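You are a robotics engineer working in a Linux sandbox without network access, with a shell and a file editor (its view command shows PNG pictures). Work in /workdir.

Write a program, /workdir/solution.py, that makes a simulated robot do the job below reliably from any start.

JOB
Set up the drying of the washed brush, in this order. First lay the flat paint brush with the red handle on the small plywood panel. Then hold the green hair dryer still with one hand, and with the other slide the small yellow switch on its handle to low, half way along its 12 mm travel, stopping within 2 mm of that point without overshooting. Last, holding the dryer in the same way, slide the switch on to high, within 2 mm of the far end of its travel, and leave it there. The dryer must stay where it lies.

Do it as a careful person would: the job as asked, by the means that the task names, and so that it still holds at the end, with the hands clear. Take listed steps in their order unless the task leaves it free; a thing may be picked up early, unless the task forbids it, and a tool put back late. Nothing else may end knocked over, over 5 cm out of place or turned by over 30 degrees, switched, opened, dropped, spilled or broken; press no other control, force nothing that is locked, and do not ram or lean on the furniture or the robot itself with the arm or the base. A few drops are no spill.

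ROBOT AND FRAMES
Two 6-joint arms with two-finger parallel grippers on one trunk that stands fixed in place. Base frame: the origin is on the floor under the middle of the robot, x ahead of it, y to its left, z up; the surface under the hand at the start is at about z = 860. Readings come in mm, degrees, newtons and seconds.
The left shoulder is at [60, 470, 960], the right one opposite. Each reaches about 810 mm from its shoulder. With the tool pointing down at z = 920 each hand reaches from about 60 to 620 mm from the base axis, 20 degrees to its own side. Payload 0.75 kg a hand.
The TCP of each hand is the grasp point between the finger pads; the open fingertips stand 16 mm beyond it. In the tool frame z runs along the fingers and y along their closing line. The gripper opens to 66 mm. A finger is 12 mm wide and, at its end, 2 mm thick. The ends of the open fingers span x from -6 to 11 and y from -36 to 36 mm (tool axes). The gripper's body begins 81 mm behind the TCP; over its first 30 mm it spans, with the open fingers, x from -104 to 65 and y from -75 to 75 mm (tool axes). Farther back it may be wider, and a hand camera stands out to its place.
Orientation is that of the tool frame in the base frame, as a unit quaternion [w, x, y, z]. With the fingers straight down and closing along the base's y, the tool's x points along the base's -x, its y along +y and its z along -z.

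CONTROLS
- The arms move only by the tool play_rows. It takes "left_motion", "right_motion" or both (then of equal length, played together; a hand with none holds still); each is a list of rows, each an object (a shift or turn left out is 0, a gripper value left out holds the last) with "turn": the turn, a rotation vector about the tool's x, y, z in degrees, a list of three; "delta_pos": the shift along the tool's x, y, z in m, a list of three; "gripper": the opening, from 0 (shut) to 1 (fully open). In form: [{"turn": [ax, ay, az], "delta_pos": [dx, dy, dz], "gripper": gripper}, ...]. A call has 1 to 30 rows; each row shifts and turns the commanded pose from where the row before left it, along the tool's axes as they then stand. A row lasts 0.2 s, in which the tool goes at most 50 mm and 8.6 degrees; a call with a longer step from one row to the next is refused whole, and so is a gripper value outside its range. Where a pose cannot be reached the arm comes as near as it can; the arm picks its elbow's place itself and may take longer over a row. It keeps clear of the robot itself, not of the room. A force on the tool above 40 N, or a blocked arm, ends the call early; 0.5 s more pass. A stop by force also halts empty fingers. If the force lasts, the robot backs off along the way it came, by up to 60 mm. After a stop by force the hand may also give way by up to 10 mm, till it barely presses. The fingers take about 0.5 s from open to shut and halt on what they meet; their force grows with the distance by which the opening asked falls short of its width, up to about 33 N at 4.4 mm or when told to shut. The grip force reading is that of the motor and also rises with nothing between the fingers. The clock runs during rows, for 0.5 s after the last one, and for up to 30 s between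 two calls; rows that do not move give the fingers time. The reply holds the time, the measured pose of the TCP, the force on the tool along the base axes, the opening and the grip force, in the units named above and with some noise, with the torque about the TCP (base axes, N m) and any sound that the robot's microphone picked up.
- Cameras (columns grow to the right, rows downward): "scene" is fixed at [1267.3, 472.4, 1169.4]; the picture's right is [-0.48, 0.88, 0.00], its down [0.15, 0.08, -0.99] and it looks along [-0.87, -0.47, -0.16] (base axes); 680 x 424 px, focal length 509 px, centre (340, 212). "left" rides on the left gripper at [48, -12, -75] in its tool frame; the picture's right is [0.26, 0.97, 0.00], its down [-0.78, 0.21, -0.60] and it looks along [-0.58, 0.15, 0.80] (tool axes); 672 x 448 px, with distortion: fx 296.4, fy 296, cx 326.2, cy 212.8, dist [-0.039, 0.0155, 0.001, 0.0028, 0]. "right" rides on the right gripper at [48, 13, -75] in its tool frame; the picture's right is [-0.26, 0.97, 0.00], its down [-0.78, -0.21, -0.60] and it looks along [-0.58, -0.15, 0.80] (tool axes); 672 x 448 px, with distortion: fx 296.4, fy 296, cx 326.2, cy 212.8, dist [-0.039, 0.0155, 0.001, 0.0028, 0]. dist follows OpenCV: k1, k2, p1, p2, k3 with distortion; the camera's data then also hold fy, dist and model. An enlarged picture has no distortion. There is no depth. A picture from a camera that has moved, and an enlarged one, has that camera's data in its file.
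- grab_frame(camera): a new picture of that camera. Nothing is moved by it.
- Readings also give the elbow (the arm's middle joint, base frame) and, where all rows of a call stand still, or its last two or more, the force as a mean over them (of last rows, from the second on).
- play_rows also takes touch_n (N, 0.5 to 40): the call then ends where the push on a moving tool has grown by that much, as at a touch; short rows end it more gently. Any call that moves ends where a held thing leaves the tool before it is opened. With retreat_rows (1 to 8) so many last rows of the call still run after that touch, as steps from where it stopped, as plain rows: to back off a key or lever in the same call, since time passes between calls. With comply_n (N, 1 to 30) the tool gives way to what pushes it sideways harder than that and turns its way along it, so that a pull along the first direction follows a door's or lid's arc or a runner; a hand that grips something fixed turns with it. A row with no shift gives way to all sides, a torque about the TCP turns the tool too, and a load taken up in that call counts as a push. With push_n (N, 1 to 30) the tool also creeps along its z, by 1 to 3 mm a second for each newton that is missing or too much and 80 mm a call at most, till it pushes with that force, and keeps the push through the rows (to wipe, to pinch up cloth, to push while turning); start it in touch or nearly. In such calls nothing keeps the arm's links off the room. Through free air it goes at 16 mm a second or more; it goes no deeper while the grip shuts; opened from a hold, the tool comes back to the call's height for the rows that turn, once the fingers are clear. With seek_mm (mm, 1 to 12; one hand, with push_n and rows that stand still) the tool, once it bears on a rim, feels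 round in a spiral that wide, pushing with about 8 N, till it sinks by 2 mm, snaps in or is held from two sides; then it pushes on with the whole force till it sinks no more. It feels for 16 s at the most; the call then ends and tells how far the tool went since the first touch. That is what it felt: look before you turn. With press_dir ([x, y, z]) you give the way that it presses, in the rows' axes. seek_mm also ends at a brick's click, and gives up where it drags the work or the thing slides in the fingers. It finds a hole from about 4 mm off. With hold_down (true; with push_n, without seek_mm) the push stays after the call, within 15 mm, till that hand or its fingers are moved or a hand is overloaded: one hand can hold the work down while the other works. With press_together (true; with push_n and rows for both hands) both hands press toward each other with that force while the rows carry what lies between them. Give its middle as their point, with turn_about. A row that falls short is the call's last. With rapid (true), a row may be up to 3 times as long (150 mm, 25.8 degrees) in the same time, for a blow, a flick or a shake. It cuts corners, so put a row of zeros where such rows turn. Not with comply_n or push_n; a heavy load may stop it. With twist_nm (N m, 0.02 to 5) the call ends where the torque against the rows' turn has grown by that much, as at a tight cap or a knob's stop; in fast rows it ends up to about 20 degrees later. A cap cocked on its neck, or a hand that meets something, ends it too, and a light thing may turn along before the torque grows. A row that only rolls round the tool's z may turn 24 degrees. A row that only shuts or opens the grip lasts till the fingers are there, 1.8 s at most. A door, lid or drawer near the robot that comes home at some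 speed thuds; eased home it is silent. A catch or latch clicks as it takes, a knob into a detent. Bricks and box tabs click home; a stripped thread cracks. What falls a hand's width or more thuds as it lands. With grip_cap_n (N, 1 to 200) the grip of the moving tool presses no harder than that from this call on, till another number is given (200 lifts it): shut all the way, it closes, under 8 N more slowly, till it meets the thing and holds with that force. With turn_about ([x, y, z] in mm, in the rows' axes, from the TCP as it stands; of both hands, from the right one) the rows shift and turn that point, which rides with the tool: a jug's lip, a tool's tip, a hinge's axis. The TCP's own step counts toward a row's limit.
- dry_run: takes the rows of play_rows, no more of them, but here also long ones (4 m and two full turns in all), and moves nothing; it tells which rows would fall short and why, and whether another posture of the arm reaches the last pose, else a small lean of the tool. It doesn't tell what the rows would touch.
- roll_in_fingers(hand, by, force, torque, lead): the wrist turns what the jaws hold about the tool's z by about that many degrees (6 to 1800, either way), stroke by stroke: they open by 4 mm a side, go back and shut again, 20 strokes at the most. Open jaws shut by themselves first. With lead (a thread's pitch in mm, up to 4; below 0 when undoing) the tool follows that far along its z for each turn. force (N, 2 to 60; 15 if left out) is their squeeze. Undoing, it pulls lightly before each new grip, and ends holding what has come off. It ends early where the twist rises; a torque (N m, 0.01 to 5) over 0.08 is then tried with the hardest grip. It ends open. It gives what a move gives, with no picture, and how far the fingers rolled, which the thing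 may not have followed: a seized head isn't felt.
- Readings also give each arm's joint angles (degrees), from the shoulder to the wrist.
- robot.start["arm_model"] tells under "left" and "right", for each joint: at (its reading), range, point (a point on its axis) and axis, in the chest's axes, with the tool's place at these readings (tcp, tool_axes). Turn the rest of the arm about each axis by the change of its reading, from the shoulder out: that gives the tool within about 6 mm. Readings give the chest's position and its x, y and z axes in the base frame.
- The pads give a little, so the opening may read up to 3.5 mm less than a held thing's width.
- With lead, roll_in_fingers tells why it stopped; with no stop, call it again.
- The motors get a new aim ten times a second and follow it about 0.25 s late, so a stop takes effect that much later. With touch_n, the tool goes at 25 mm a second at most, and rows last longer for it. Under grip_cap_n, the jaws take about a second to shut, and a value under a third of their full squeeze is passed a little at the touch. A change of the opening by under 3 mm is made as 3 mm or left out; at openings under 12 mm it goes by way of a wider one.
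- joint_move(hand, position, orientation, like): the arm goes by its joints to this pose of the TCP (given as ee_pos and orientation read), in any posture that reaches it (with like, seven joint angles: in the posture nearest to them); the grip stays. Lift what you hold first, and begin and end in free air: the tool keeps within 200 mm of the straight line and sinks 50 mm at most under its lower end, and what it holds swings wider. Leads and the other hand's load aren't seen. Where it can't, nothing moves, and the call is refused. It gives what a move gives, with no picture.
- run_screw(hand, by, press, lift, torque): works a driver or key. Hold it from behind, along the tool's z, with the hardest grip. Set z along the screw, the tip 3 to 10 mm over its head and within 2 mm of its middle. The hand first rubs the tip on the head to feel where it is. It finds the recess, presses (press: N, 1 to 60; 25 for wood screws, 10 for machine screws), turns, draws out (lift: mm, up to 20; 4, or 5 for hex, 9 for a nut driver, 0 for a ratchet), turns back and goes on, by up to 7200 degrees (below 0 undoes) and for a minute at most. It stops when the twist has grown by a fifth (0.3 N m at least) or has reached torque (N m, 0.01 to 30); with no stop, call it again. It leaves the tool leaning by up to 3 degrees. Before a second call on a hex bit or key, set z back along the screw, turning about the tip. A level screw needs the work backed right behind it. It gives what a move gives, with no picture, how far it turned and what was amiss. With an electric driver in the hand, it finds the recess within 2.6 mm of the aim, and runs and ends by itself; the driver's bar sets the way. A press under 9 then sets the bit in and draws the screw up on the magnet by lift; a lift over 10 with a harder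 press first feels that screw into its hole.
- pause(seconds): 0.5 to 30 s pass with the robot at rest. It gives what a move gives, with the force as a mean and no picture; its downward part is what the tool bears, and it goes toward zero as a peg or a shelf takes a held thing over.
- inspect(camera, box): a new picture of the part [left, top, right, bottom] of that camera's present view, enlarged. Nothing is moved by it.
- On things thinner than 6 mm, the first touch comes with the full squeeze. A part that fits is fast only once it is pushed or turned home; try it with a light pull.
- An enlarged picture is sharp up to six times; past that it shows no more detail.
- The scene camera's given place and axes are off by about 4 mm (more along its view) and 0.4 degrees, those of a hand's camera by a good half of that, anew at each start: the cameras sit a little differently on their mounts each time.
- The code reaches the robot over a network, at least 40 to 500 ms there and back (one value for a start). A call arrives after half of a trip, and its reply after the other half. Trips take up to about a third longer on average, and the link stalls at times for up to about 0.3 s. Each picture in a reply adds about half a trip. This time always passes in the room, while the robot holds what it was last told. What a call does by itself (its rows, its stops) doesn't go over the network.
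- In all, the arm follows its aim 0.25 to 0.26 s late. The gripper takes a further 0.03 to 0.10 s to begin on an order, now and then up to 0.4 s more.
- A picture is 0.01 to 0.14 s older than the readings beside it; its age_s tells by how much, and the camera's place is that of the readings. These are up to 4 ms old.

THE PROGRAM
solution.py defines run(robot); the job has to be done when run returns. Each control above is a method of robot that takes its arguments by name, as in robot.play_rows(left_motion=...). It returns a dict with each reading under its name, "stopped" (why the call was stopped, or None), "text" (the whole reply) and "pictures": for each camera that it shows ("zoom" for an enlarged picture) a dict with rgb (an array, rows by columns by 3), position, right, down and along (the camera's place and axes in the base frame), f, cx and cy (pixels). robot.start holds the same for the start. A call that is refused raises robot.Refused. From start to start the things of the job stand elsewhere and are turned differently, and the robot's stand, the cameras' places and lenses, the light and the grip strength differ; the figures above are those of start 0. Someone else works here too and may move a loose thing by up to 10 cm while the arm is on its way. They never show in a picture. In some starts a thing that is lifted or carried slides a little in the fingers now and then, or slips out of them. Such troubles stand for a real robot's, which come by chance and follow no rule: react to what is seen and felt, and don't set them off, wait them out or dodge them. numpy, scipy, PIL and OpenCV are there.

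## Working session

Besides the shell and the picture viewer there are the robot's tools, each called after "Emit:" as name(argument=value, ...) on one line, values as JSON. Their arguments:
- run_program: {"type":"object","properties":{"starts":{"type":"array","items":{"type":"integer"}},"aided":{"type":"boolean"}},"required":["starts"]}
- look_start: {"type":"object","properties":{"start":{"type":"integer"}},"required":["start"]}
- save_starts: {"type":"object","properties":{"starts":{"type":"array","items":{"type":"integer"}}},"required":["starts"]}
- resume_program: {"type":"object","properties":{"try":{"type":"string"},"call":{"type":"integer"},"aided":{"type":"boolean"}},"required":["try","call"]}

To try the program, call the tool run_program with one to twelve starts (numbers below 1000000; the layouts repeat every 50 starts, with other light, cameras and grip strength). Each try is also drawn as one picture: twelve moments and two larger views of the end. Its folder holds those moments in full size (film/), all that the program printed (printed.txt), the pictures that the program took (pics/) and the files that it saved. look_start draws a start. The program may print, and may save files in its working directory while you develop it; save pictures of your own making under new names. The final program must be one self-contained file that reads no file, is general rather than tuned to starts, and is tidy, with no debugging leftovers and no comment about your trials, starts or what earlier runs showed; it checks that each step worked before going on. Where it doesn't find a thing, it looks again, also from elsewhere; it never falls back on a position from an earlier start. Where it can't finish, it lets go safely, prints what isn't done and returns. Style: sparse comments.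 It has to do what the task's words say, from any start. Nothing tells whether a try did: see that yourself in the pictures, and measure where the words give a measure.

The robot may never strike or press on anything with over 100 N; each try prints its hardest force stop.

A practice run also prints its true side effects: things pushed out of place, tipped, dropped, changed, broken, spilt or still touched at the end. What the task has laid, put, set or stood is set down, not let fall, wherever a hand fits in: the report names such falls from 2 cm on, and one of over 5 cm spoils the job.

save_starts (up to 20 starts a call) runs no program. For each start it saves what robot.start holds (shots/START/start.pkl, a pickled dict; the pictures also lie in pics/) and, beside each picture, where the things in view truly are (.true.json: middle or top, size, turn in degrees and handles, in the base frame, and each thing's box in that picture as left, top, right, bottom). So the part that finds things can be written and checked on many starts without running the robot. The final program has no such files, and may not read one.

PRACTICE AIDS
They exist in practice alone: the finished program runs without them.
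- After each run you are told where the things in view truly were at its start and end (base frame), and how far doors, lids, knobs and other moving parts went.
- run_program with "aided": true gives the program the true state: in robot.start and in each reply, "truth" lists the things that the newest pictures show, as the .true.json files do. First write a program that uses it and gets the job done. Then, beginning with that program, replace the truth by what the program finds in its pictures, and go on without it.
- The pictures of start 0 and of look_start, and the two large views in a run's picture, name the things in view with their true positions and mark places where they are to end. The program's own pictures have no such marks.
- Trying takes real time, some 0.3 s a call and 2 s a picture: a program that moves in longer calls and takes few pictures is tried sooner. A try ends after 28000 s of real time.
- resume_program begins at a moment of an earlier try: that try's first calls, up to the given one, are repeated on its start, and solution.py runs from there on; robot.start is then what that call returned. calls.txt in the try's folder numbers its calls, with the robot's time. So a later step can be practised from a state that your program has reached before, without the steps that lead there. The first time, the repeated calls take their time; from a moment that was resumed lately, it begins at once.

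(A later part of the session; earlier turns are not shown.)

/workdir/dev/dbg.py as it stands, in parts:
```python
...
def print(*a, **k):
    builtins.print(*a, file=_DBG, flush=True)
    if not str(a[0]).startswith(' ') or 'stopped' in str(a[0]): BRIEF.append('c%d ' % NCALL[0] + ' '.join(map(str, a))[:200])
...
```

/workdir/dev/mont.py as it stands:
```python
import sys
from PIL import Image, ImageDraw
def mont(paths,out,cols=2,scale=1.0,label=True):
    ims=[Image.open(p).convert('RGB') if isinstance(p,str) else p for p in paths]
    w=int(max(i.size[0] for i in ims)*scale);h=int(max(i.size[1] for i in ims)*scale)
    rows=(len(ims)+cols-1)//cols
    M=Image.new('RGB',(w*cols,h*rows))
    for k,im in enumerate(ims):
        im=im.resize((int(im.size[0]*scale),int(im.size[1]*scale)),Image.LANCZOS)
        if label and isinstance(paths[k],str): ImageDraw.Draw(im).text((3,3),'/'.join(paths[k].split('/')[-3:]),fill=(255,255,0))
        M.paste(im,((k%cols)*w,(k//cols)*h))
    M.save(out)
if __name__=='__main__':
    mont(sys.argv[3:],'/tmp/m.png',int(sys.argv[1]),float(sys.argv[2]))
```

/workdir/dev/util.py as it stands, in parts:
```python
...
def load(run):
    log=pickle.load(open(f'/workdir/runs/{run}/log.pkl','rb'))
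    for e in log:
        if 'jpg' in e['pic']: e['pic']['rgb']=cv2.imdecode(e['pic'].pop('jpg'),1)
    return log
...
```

View /tmp/m.png

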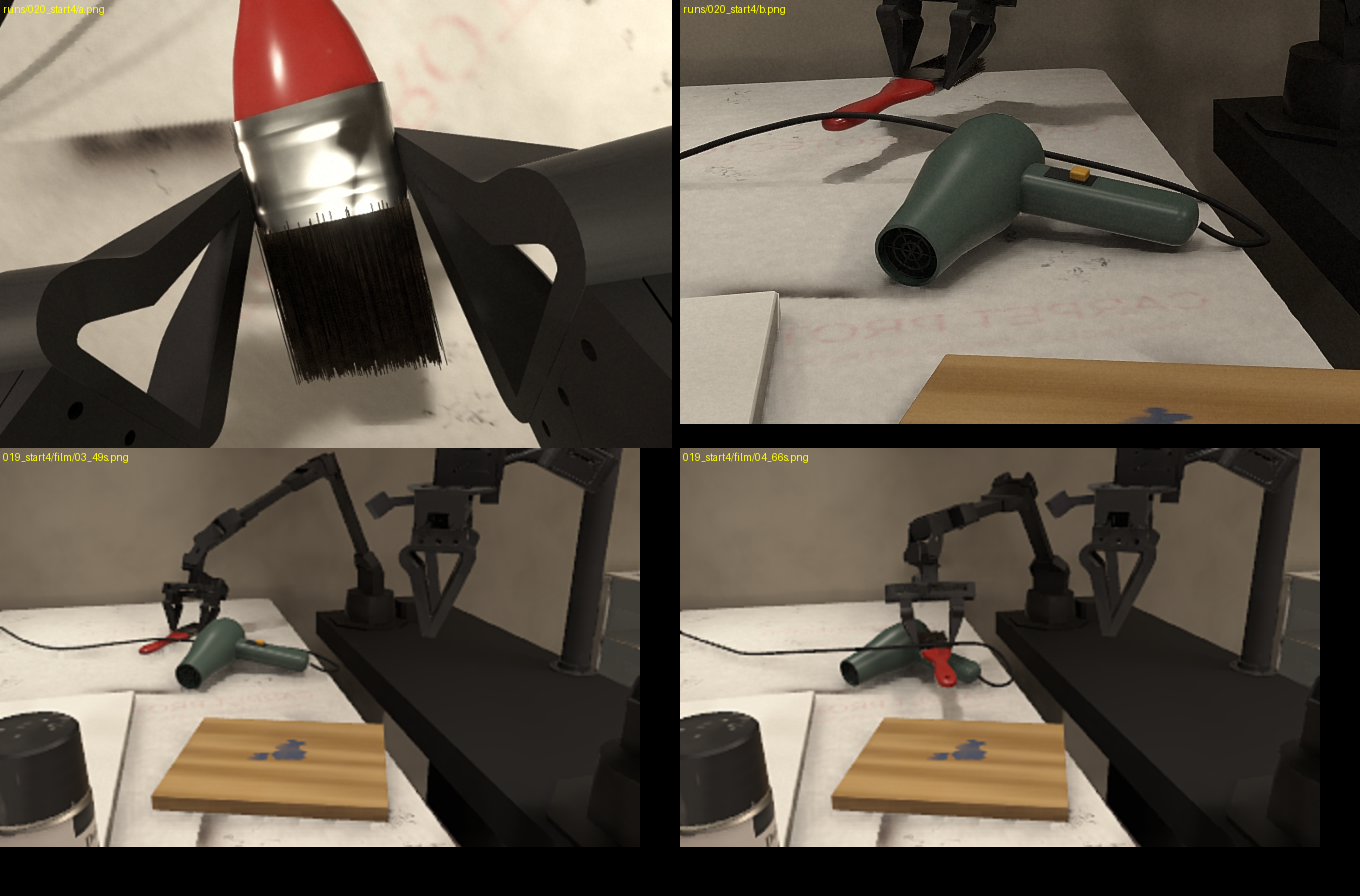

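```bash
cd /workdir; grep -n -B3 'not where' runs/019_start1/dbg.txt | cut -c1-220; grep -n 'fit dryer' runs/019_start1/dbg.txt | head -12 | cut -c1-200; grep -n 'plan c' runs/019_start1/dbg.txt | cut -c1-200; ls runs/019_start11 | grep fit_dryer | tr '\n' ' '
```

```text
61- plan c76-83 2.0s holder left w 0 cost 15.6 at [-128.2   73.7   21.8] z [ 0.7  0.6 -0.3] push 0.0 x [1. 0. 0.] z [ 0. -0. -1.]
62- go c83-84 0.0s left [-46.5  45.5  63.1  -0.   -7.6   0. ] miss [ 1.6  1.4 -0.5] w 66.1
63-  f019 c85 fit dryer [ 536.  -235.1  907.3] -90.5 up [0.4 8. ] err [ 2.  -4.5  1.1 -0.4 -0.3 -0.5] {'green': (12, 0.8)}
64:Switch: the dryer is not where the left hand saw it.
--
76- plan c88-94 2.1s holder left w 0 cost 15.6 at [-128.2   73.9   21.8] z [ 0.7  0.6 -0.3] push 0.0 x [1. 0. 0.] z [ 0. -0. -1.]
77- go c94-95 0.0s left [-46.6  45.3  63.5  -0.   -7.8   0. ] miss [3.4 0.4 4.2] w 66.1
78-  f023 c96 fit dryer [ 534.4 -233.8  908. ] -90.7 up [-0.1  8.1] err [ 0.4 -3.2  1.9  0.1 -0.4 -0.7] {'green': (16, 0.41)}
79:Switch: the dryer is not where the left hand saw it.
--
93-  f027 c107 fit dryer [ 534.3 -237.7  908.9] -89.5 up [0.3 8. ] err [ 0.3 -7.1  2.8 -0.3 -0.3  0.5] {'green': (64, 0.68)}
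94- settle c107-109 0.0s left miss [ 0.3 -2.3  0.1  0.1  0.2  0.4] lag [ 0.6  2.5 -6. ]
95-  f028 c110 fit dryer [ 535.1 -237.   908.6] -89.5 up [0.2 7.9] err [ 1.1 -6.4  2.5 -0.2 -0.3  0.5] {'green': (42, 0.51)}
96:Switch: the dryer is not where the left hand saw it.
63:  f019 c85 fit dryer [ 536.  -235.1  907.3] -90.5 up [0.4 8. ] err [ 2.  -4.5  1.1 -0.4 -0.3 -0.5] {'green': (12, 0.8)}
78:  f023 c96 fit dryer [ 534.4 -233.8  908. ] -90.7 up [-0.1  8.1] err [ 0.4 -3.2  1.9  0.1 -0.4 -0.7] {'green': (16, 0.41)}
93:  f027 c107 fit dryer [ 534.3 -237.7  908.9] -89.5 up [0.3 8. ] err [ 0.3 -7.1  2.8 -0.3 -0.3  0.5] {'green': (64, 0.68)}
95:  f028 c110 fit dryer [ 535.1 -237.   908.6] -89.5 up [0.2 7.9] err [ 1.1 -6.4  2.5 -0.2 -0.3  0.5] {'green': (42, 0.51)}
110:  f032 c123 fit dryer [ 534.5 -235.2  909.7] -90.3 up [0.6 7.6] err [ 0.5 -4.6  3.6 -0.6  0.1 -0.3] {'yellow': (24, 1.0), 'plate': (26, 0.6), 'green': (137, 0.84)}
112:  f033 c126 fit dryer [ 535.  -235.2  909.2] -90.3 up [0.8 7.7] err [ 1.  -4.6  3.1 -0.8  0.  -0.3] {'yellow': (31, 1.0), 'plate': (31, 0.58), 'green': (103, 0.8)}
119:  f034 c166 fit dryer [ 534.3 -223.   917.6] -91.0 up [12.1  7. ] err [ 1.7 -5.   2.5 -0.7  0.6  2.4] {'yellow': (42, 1.0), 'plate': (67, 0.94), 'green': (122, 0.72)}
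61: plan c76-83 2.0s holder left w 0 cost 15.6 at [-128.2   73.7   21.8] z [ 0.7  0.6 -0.3] push 0.0 x [1. 0. 0.] z [ 0. -0. -1.]
76: plan c88-94 2.1s holder left w 0 cost 15.6 at [-128.2   73.9   21.8] z [ 0.7  0.6 -0.3] push 0.0 x [1. 0. 0.] z [ 0. -0. -1.]
91: plan c99-105 2.0s holder left w 0 cost 18.3 at [-133.2   67.2   15.2] z [ 0.7  0.6 -0.4] push 0.0 x [1. 0. 0.] z [ 0. -0. -1.]
108: plan c114-120 2.0s holder left w 0 cost 18.3 at [-128.1   61.7   15.1] z [ 0.7  0.6 -0.4] push 0.0 x [1. 0. 0.] z [ 0. -0. -1.]
f019_fit_dryer.jpg f020_fit_dryer.jpg f021_fit_dryer.jpg f022_fit_dryer.jpg f023_fit_dryer.jpg f024_fit_dryer.jpg f025_fit_dryer.jpg f026_fit_dryer.jpg f027_fit_dryer.jpg f028_fit_dryer.jpg f029_fit_dryer.jpg f030_fit_dryer.jpg f031_fit_dryer.jpg f032_fit_dryer.jpg f033_fit_dryer.jpg f034_fit_dryer.jpg f035_fit_dryer.jpg f036_fit_dryer.jpg f037_fit_dryer.jpg f038_fit_dryer.jpg f039_fit_dryer.jpg f040_fit_dryer.jpg f041_fit_dryer.jpg f042_fit_dryer.jpg f043_fit_dryer.jpg f044_fit_dryer.jpg f045_fit_dryer.jpg 
```

```bash
cd /workdir; sed -n '108,160p' runs/019_start1/dbg.txt | cut -c1-190; python3 dev/mont.py 3 0.66 runs/019_start1/f019* runs/019_start1/f028* runs/019_start1/f033* runs/019_start11/f026* runs/019_start11/f027* runs/019_start11/f028* runs/019_start11/f029* runs/019_start11/f030* runs/019_start11/f032*
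```

```text
 plan c114-120 2.0s holder left w 0 cost 18.3 at [-128.1   61.7   15.1] z [ 0.7  0.6 -0.4] push 0.0 x [1. 0. 0.] z [ 0. -0. -1.]
 go c120-122 0.1s left [-47.3  43.9  63.6 -14.9  -1.5 104.8] miss [3.2 0.2 5.2] w 66.1
  f032 c123 fit dryer [ 534.5 -235.2  909.7] -90.3 up [0.6 7.6] err [ 0.5 -4.6  3.6 -0.6  0.1 -0.3] {'yellow': (24, 1.0), 'plate': (26, 0.6), 'green': (137, 0.84)}
 settle c123-125 0.0s left miss [ 2.2 -0.   0.   0.1  0.2  0.2] lag [-2.4 -1.3 -5.7]
  f033 c126 fit dryer [ 535.  -235.2  909.2] -90.3 up [0.8 7.7] err [ 1.  -4.6  3.1 -0.8  0.  -0.3] {'yellow': (31, 1.0), 'plate': (31, 0.58), 'green': (103, 0.8)}
 jaws c126-127 0.0s left (0,) w 0.0 F 25.8
 settle c127-132 0.0s left miss [ 0.4 -0.5  1.8  1.2  1.2  0.1] lag [  0.5   1.8 -11.5]
 lower c132-162 0.1s left True tip [ 609.6 -117.8  915.7] F [-13.7, 22.3, 12.8]
 take_hold c120-162 0.8s None
 jaws c162-163 0.0s right (44.0,) w 44.0 F 0.2
 go c163-165 0.1s right [ 28.8  31.4  51.8  -4.7  90.3 -61.6] miss [ 1.8  2.  -1.4] w 44.0
  f034 c166 fit dryer [ 534.3 -223.   917.6] -91.0 up [12.1  7. ] err [ 1.7 -5.   2.5 -0.7  0.6  2.4] {'yellow': (42, 1.0), 'plate': (67, 0.94), 'green': (122, 0.72)}
 watch c166-167 0.2s w 44.0/44.0 tip [ 33.4 -13.8  83.4] s 0.01 true -0.0 off -13.9 dryer [550.0, -181.0, 893.0] -92.0 14
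 settle c167-169 0.0s right miss [-0.3  0.3 -1.7 -0.6 -0.2 -0.1] lag [-0.3  0.   1.7]
 watch c169-170 0.3s w 44.0/44.0 tip [ -0.1 -11.4  44.6] s -0.01 true -0.0 off -11.4 dryer [550.0, -181.0, 893.0] -92.0 14
 settle c170-175 0.0s right miss [-0.1  0.3 -0.9 -0.  -0.1  0.2] lag [ -1.5   1.9 -18.9]
 watch c175-176 0.2s w 44.0/44.0 tip [  0.6 -10.3  18.1] s 0.02 true -0.0 off -10.4 dryer [550.0, -181.0, 893.0] -92.0 14
 settle c176-182 0.0s right miss [ 0.7 -0.5  0.9  0.1 -0.2 -0. ] lag [-0.9  2.5  3.2]
 watch c182-183 0.3s w 44.0/44.0 tip [ -0.4 -11.4   2.3] s -0.02 true -0.0 off -11.4 dryer [550.0, -181.0, 893.0] -92.0 14
 jaws c183-184 0.0s right (np.float64(32.28043365592482),) w 31.9 F 0.3
 watch c184-185 0.2s w 32.3/31.9 tip [-0.2 -6.3  1.5] s 0.22 true 0.1 off -6.6 dryer [550.0, -181.0, 893.0] -92.0 14
 jaws c185-186 0.0s right (np.float64(28.99021644732709),) w 29.4 F 0.9
 watch c186-187 0.3s w 29.0/29.4 tip [-0.3 -4.8  1.5] s 1.33 true 1.3 off -6.2 dryer [550.0, -181.0, 893.0] -92.0 14
 jaws c187-188 0.0s right (np.float64(25.058254204924495),) w 25.5 F 0.5
 watch c188-189 0.2s w 25.1/25.5 tip [-0.4 -2.8  1.5] s 3.42 true 3.3 off -6.2 dryer [550.0, -181.0, 893.0] -92.0 14
 jaws c189-190 0.0s right (np.float64(20.960241869992622),) w 21.3 F 0.1
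 watch c190-191 0.2s w 21.0/21.3 tip [-0.4 -0.3  1.5] s 5.85 true 5.8 off -6.2 dryer [550.0, -181.0, 893.0] -92.0 14
 jaws c191-192 0.0s right (np.float64(27.960241869992622),) w 28.3 F 0.1
 watch c193-194 0.3s w 28.0/28.3 tip [-0.9 -3.6  1.6] s 5.79 true 5.9 off -9.4 dryer [550.0, -181.0, 892.0] -92.0 14
 push_to c183-194 1.2s None
 jaws c194-195 0.0s right (np.float64(20.209548768717177),) w 20.4 F 0.0
 watch c195-196 0.2s w 20.2/20.4 tip [-0.6  0.6  1.8] s 7.01 true 7.0 off -6.4 dryer [550.0, -181.0, 892.0] -92.0 15
   [sound] 197 ['heard: click']
 jaws c196-197 0.0s right (np.float64(15.716939867079944),) w 15.4 F 0.0
 watch c197-198 0.2s w 15.7/15.4 tip [-0.4  3.1  1.7] s 11.85 true 11.9 off -8.7 dryer [550.0, -181.0, 892.0] -92.0 15
 jaws c198-199 0.0s right (np.float64(22.716939867079944),) w 22.4 F 0.0
 watch c200-201 0.2s w 22.7/22.4 tip [-0.7 -0.6  1.7] s 11.94 true 12.0 off -12.6 dryer [550.0, -181.0, 892.0] -92.0 15
 push_to c194-201 0.7s None
 jaws c201-202 0.0s right (44.0,) w 44.2 F 0.0
 watch c203-204 0.2s w 44.0/44.2 tip [  1.1 -11.2  30. ] s 11.99 true 12.0 off -23.2 dryer [551.0, -181.0, 892.0] -92.0 14
 go c205-206 0.0s right [  0.  -16.5  99.7   0.   96.8 -62.4] miss [-2.5  2.2 19.8] w 44.2
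 jaws c206-207 0.0s right (66.0,) w 66.1 F 0.0
 go c208-209 0.0s left [  0.  -16.5  99.7   0.   96.8  82.7] miss [-20.1  20.7  25.8] w 0.0
 jaws c209-210 0.0s left (66.0,) w 65.8 F 0.1
Done: the brush lies on the panel and the switch is at 12.0 mm.
```

View /tmp/m.png

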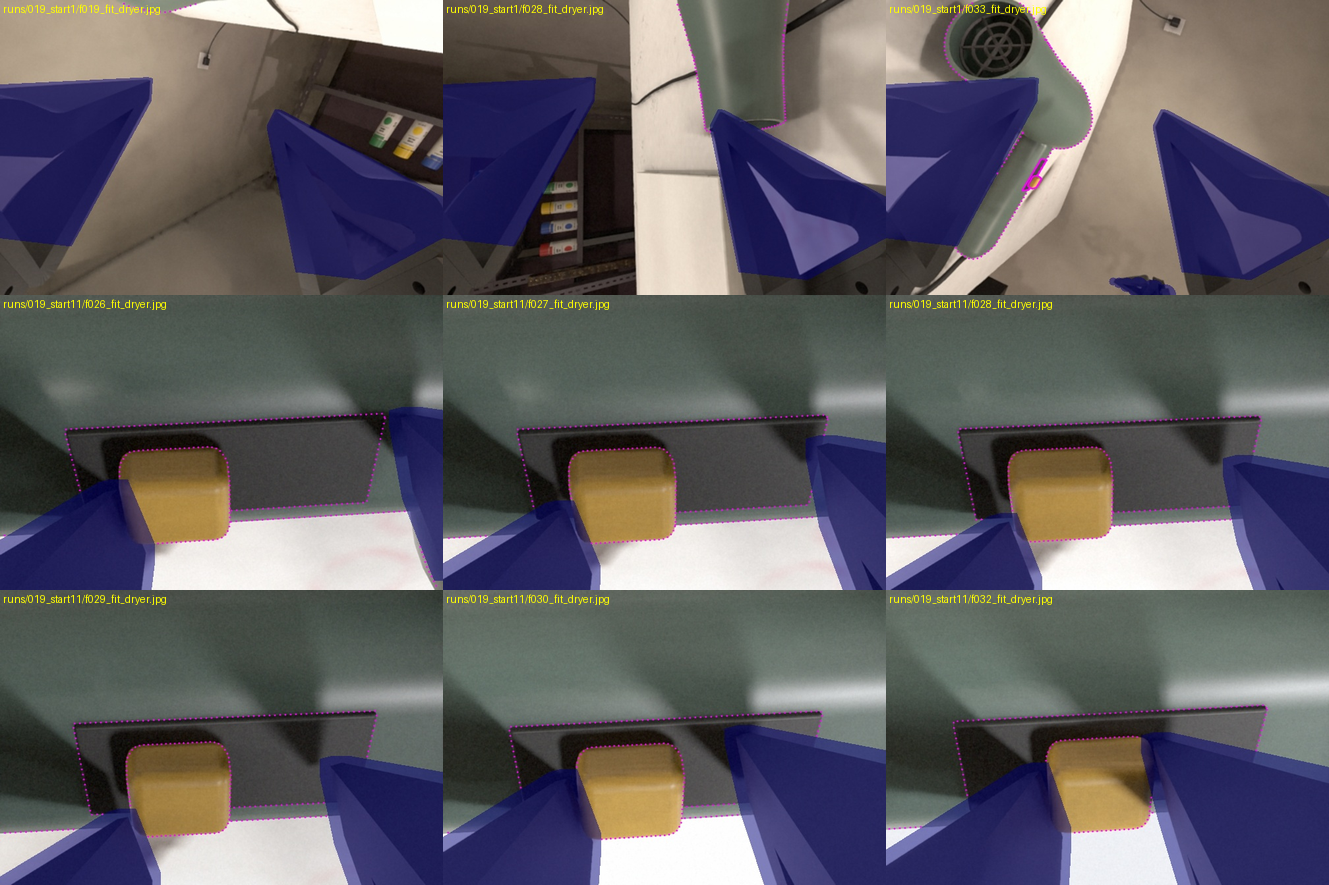

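```bash
cd /workdir; python3 - <<'E'
import pickle, numpy as np
np.set_printoptions(precision=1,suppress=True,linewidth=200)
L=pickle.load(open('runs/019_start11/log.pkl','rb'))
for l in L:
    s=l['state']
    if l['zoom'] and 170<s['clock']<200: print(round(s['clock'],1),np.array(s['right_joint angles']),np.array(s['right_ee_pos']),s['right_gripper_width'],np.array(s['right_force']),l['truth']['hair dryer switch']['now'])
E
sed -n '/plan c/,/c124-125/p' runs/019_start11/dbg.txt | cut -c1-170
```

```text
177.0 [44.5 57.3  0.  26.7  8.6 70.5 -5.1] [517.1  19.  926. ] 43.9 [-5.2 -2.9 -0.1] -0.0
178.9 [44.5 56.9  0.  27.4  8.5 70.  -5.3] [518.   17.9 925.7] 36.5 [19.3 18.9  9. ] 0.2
180.8 [44.3 57.   0.  26.4  8.4 71.1 -5.4] [519.1  15.9 929.4] 32.8 [-22.  -20.8  -4.1] 0.1
182.6 [44.2 57.5  0.  25.   8.3 72.  -5.4] [520.3  15.  931.6] 29.8 [-14.2 -16.6  -2.4] 0.1
184.6 [44.1 57.6  0.  24.9  8.1 72.1 -5.4] [520.9  14.6 931.5] 26.9 [-15.8 -14.3  -1.6] 0.5
186.7 [44.  57.5  0.  26.3  8.3 71.  -5.4] [521.3  14.3 925. ] 22.1 [18.7 17.1  8. ] 2.0
188.6 [43.9 57.4  0.  26.6  8.4 70.6 -5.6] [522.4  13.5 924.9] 18.3 [19.3 17.   8.5] 2.7
190.8 [44.  57.8  0.  25.7  8.6 71.4 -5.5] [521.5  14.4 925.2] 14.9 [18.4 17.1  8.5] 5.2
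195.9 [44.2 57.8  0.  25.6  8.4 71.5 -5.5] [519.9  15.5 925.5] 21.0 [-8.4 -7.4 -2.2] 5.3
198.0 [44.2 57.5  0.  26.2  8.3 71.  -5.3] [520.4  15.2 925.2] 14.5 [-10.7  -9.1  -3.1] 6.6
199.2 [44.2 57.6  0.  26.   8.3 71.4 -5.1] [519.9  14.9 925.4] 14.5 [-23.2 -23.7  -7.1] 6.6
 plan c74-81 4.1s holder left w 54 cost 0.6 at [-112.    79.4  -14.6] z [ 0.6 -0.2 -0.7] push 1.7 x [-0.9 -0.3 -0.4] z [ 0.4  0.1 -0.9]
 go c81-83 0.1s left [-73.9  42.6  52.9  42.3  91.5  69.7] miss [-1.  -0.8 -3.2] w 65.9
  f019 c84 fit dryer [528.2  18.  907.2] 32.1 up [0.3 7.2] err [ 5.8  8.5  2.1 -0.2 -0.5  1.1] {'green': (106, 0.82)}
 settle c84-91 0.0s left miss [-0.3 -0.5 -2.3 -0.3  0.3 -0.6] lag [  1.3   2.6 -16.1]
  f020 c92 fit dryer [527.3  17.5 907.6] 32.1 up [0.3 7.2] err [ 4.9  8.   2.5 -0.2 -0.5  1.1] {'plate': (0, 0.0), 'green': (93, 0.71)}
 settle c92-96 0.0s left miss [-0.6  0.   0.3 -0.  -0.1 -0. ] lag [-0.2 -0.6  2. ]
 jaws c96-97 0.0s left (0, 16) w 57.1 F 16.2
 take_hold c81-97 0.7s None
 jaws c97-98 0.0s right (44.0,) w 44.1 F 0.0
 go c98-99 0.1s right [43.1 40.4 42.4  9.4 69.5 -5. ] miss [ 2.8  5.  -1.3] w 44.1
  f021 c100 fit dryer [529.3  13.9 904.6] 32.3 up [1.  7.5] err [ 7.1  3.6 -0.5  0.4 -1.   0.3] {'yellow': (40, 1.0), 'plate': (65, 0.93), 'green': (77, 0.82)}
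 watch c100-101 0.3s w 44.0/44.1 tip [-41.6 -19.7  91.2] s 0.01 true -0.0 off -19.8 dryer [479.0, 1.0, 891.0] 32.0 8
 settle c101-104 0.0s right miss [-0.4 -0.6 -2.2 -0.2  0.3 -0.1] lag [ 1.2 -2.9  6.6]
 watch c104-105 0.3s w 44.0/44.1 tip [-11.8 -13.8  42.2] s 0.00 true -0.0 off -13.8 dryer [479.0, 1.0, 891.0] 32.0 8
 settle c105-107 0.0s right miss [ 0.4  0.1  0.3 -0.1 -0.   0.3] lag [ 0.1 -2.7  2.7]
 watch c107-108 0.2s w 44.0/44.1 tip [ -3.3 -11.6  15.9] s 0.04 true -0.0 off -11.6 dryer [479.0, 1.0, 891.0] 32.0 8
 settle c108-123 0.1s right miss [ 0.6 -0.9  1.7 -0.1 -0.1  0.2] lag [-1.7  2.1 -1.8]
 watch c123-124 0.3s w 44.0/43.9 tip [ 1.5 -9.3  1.4] s -0.00 true -0.0 off -9.3 dryer [480.0, 1.0, 891.0] 32.0 8
 jaws c124-125 0.0s right (np.float64(36.33814217468373),) w 36.5 F 0.1
```

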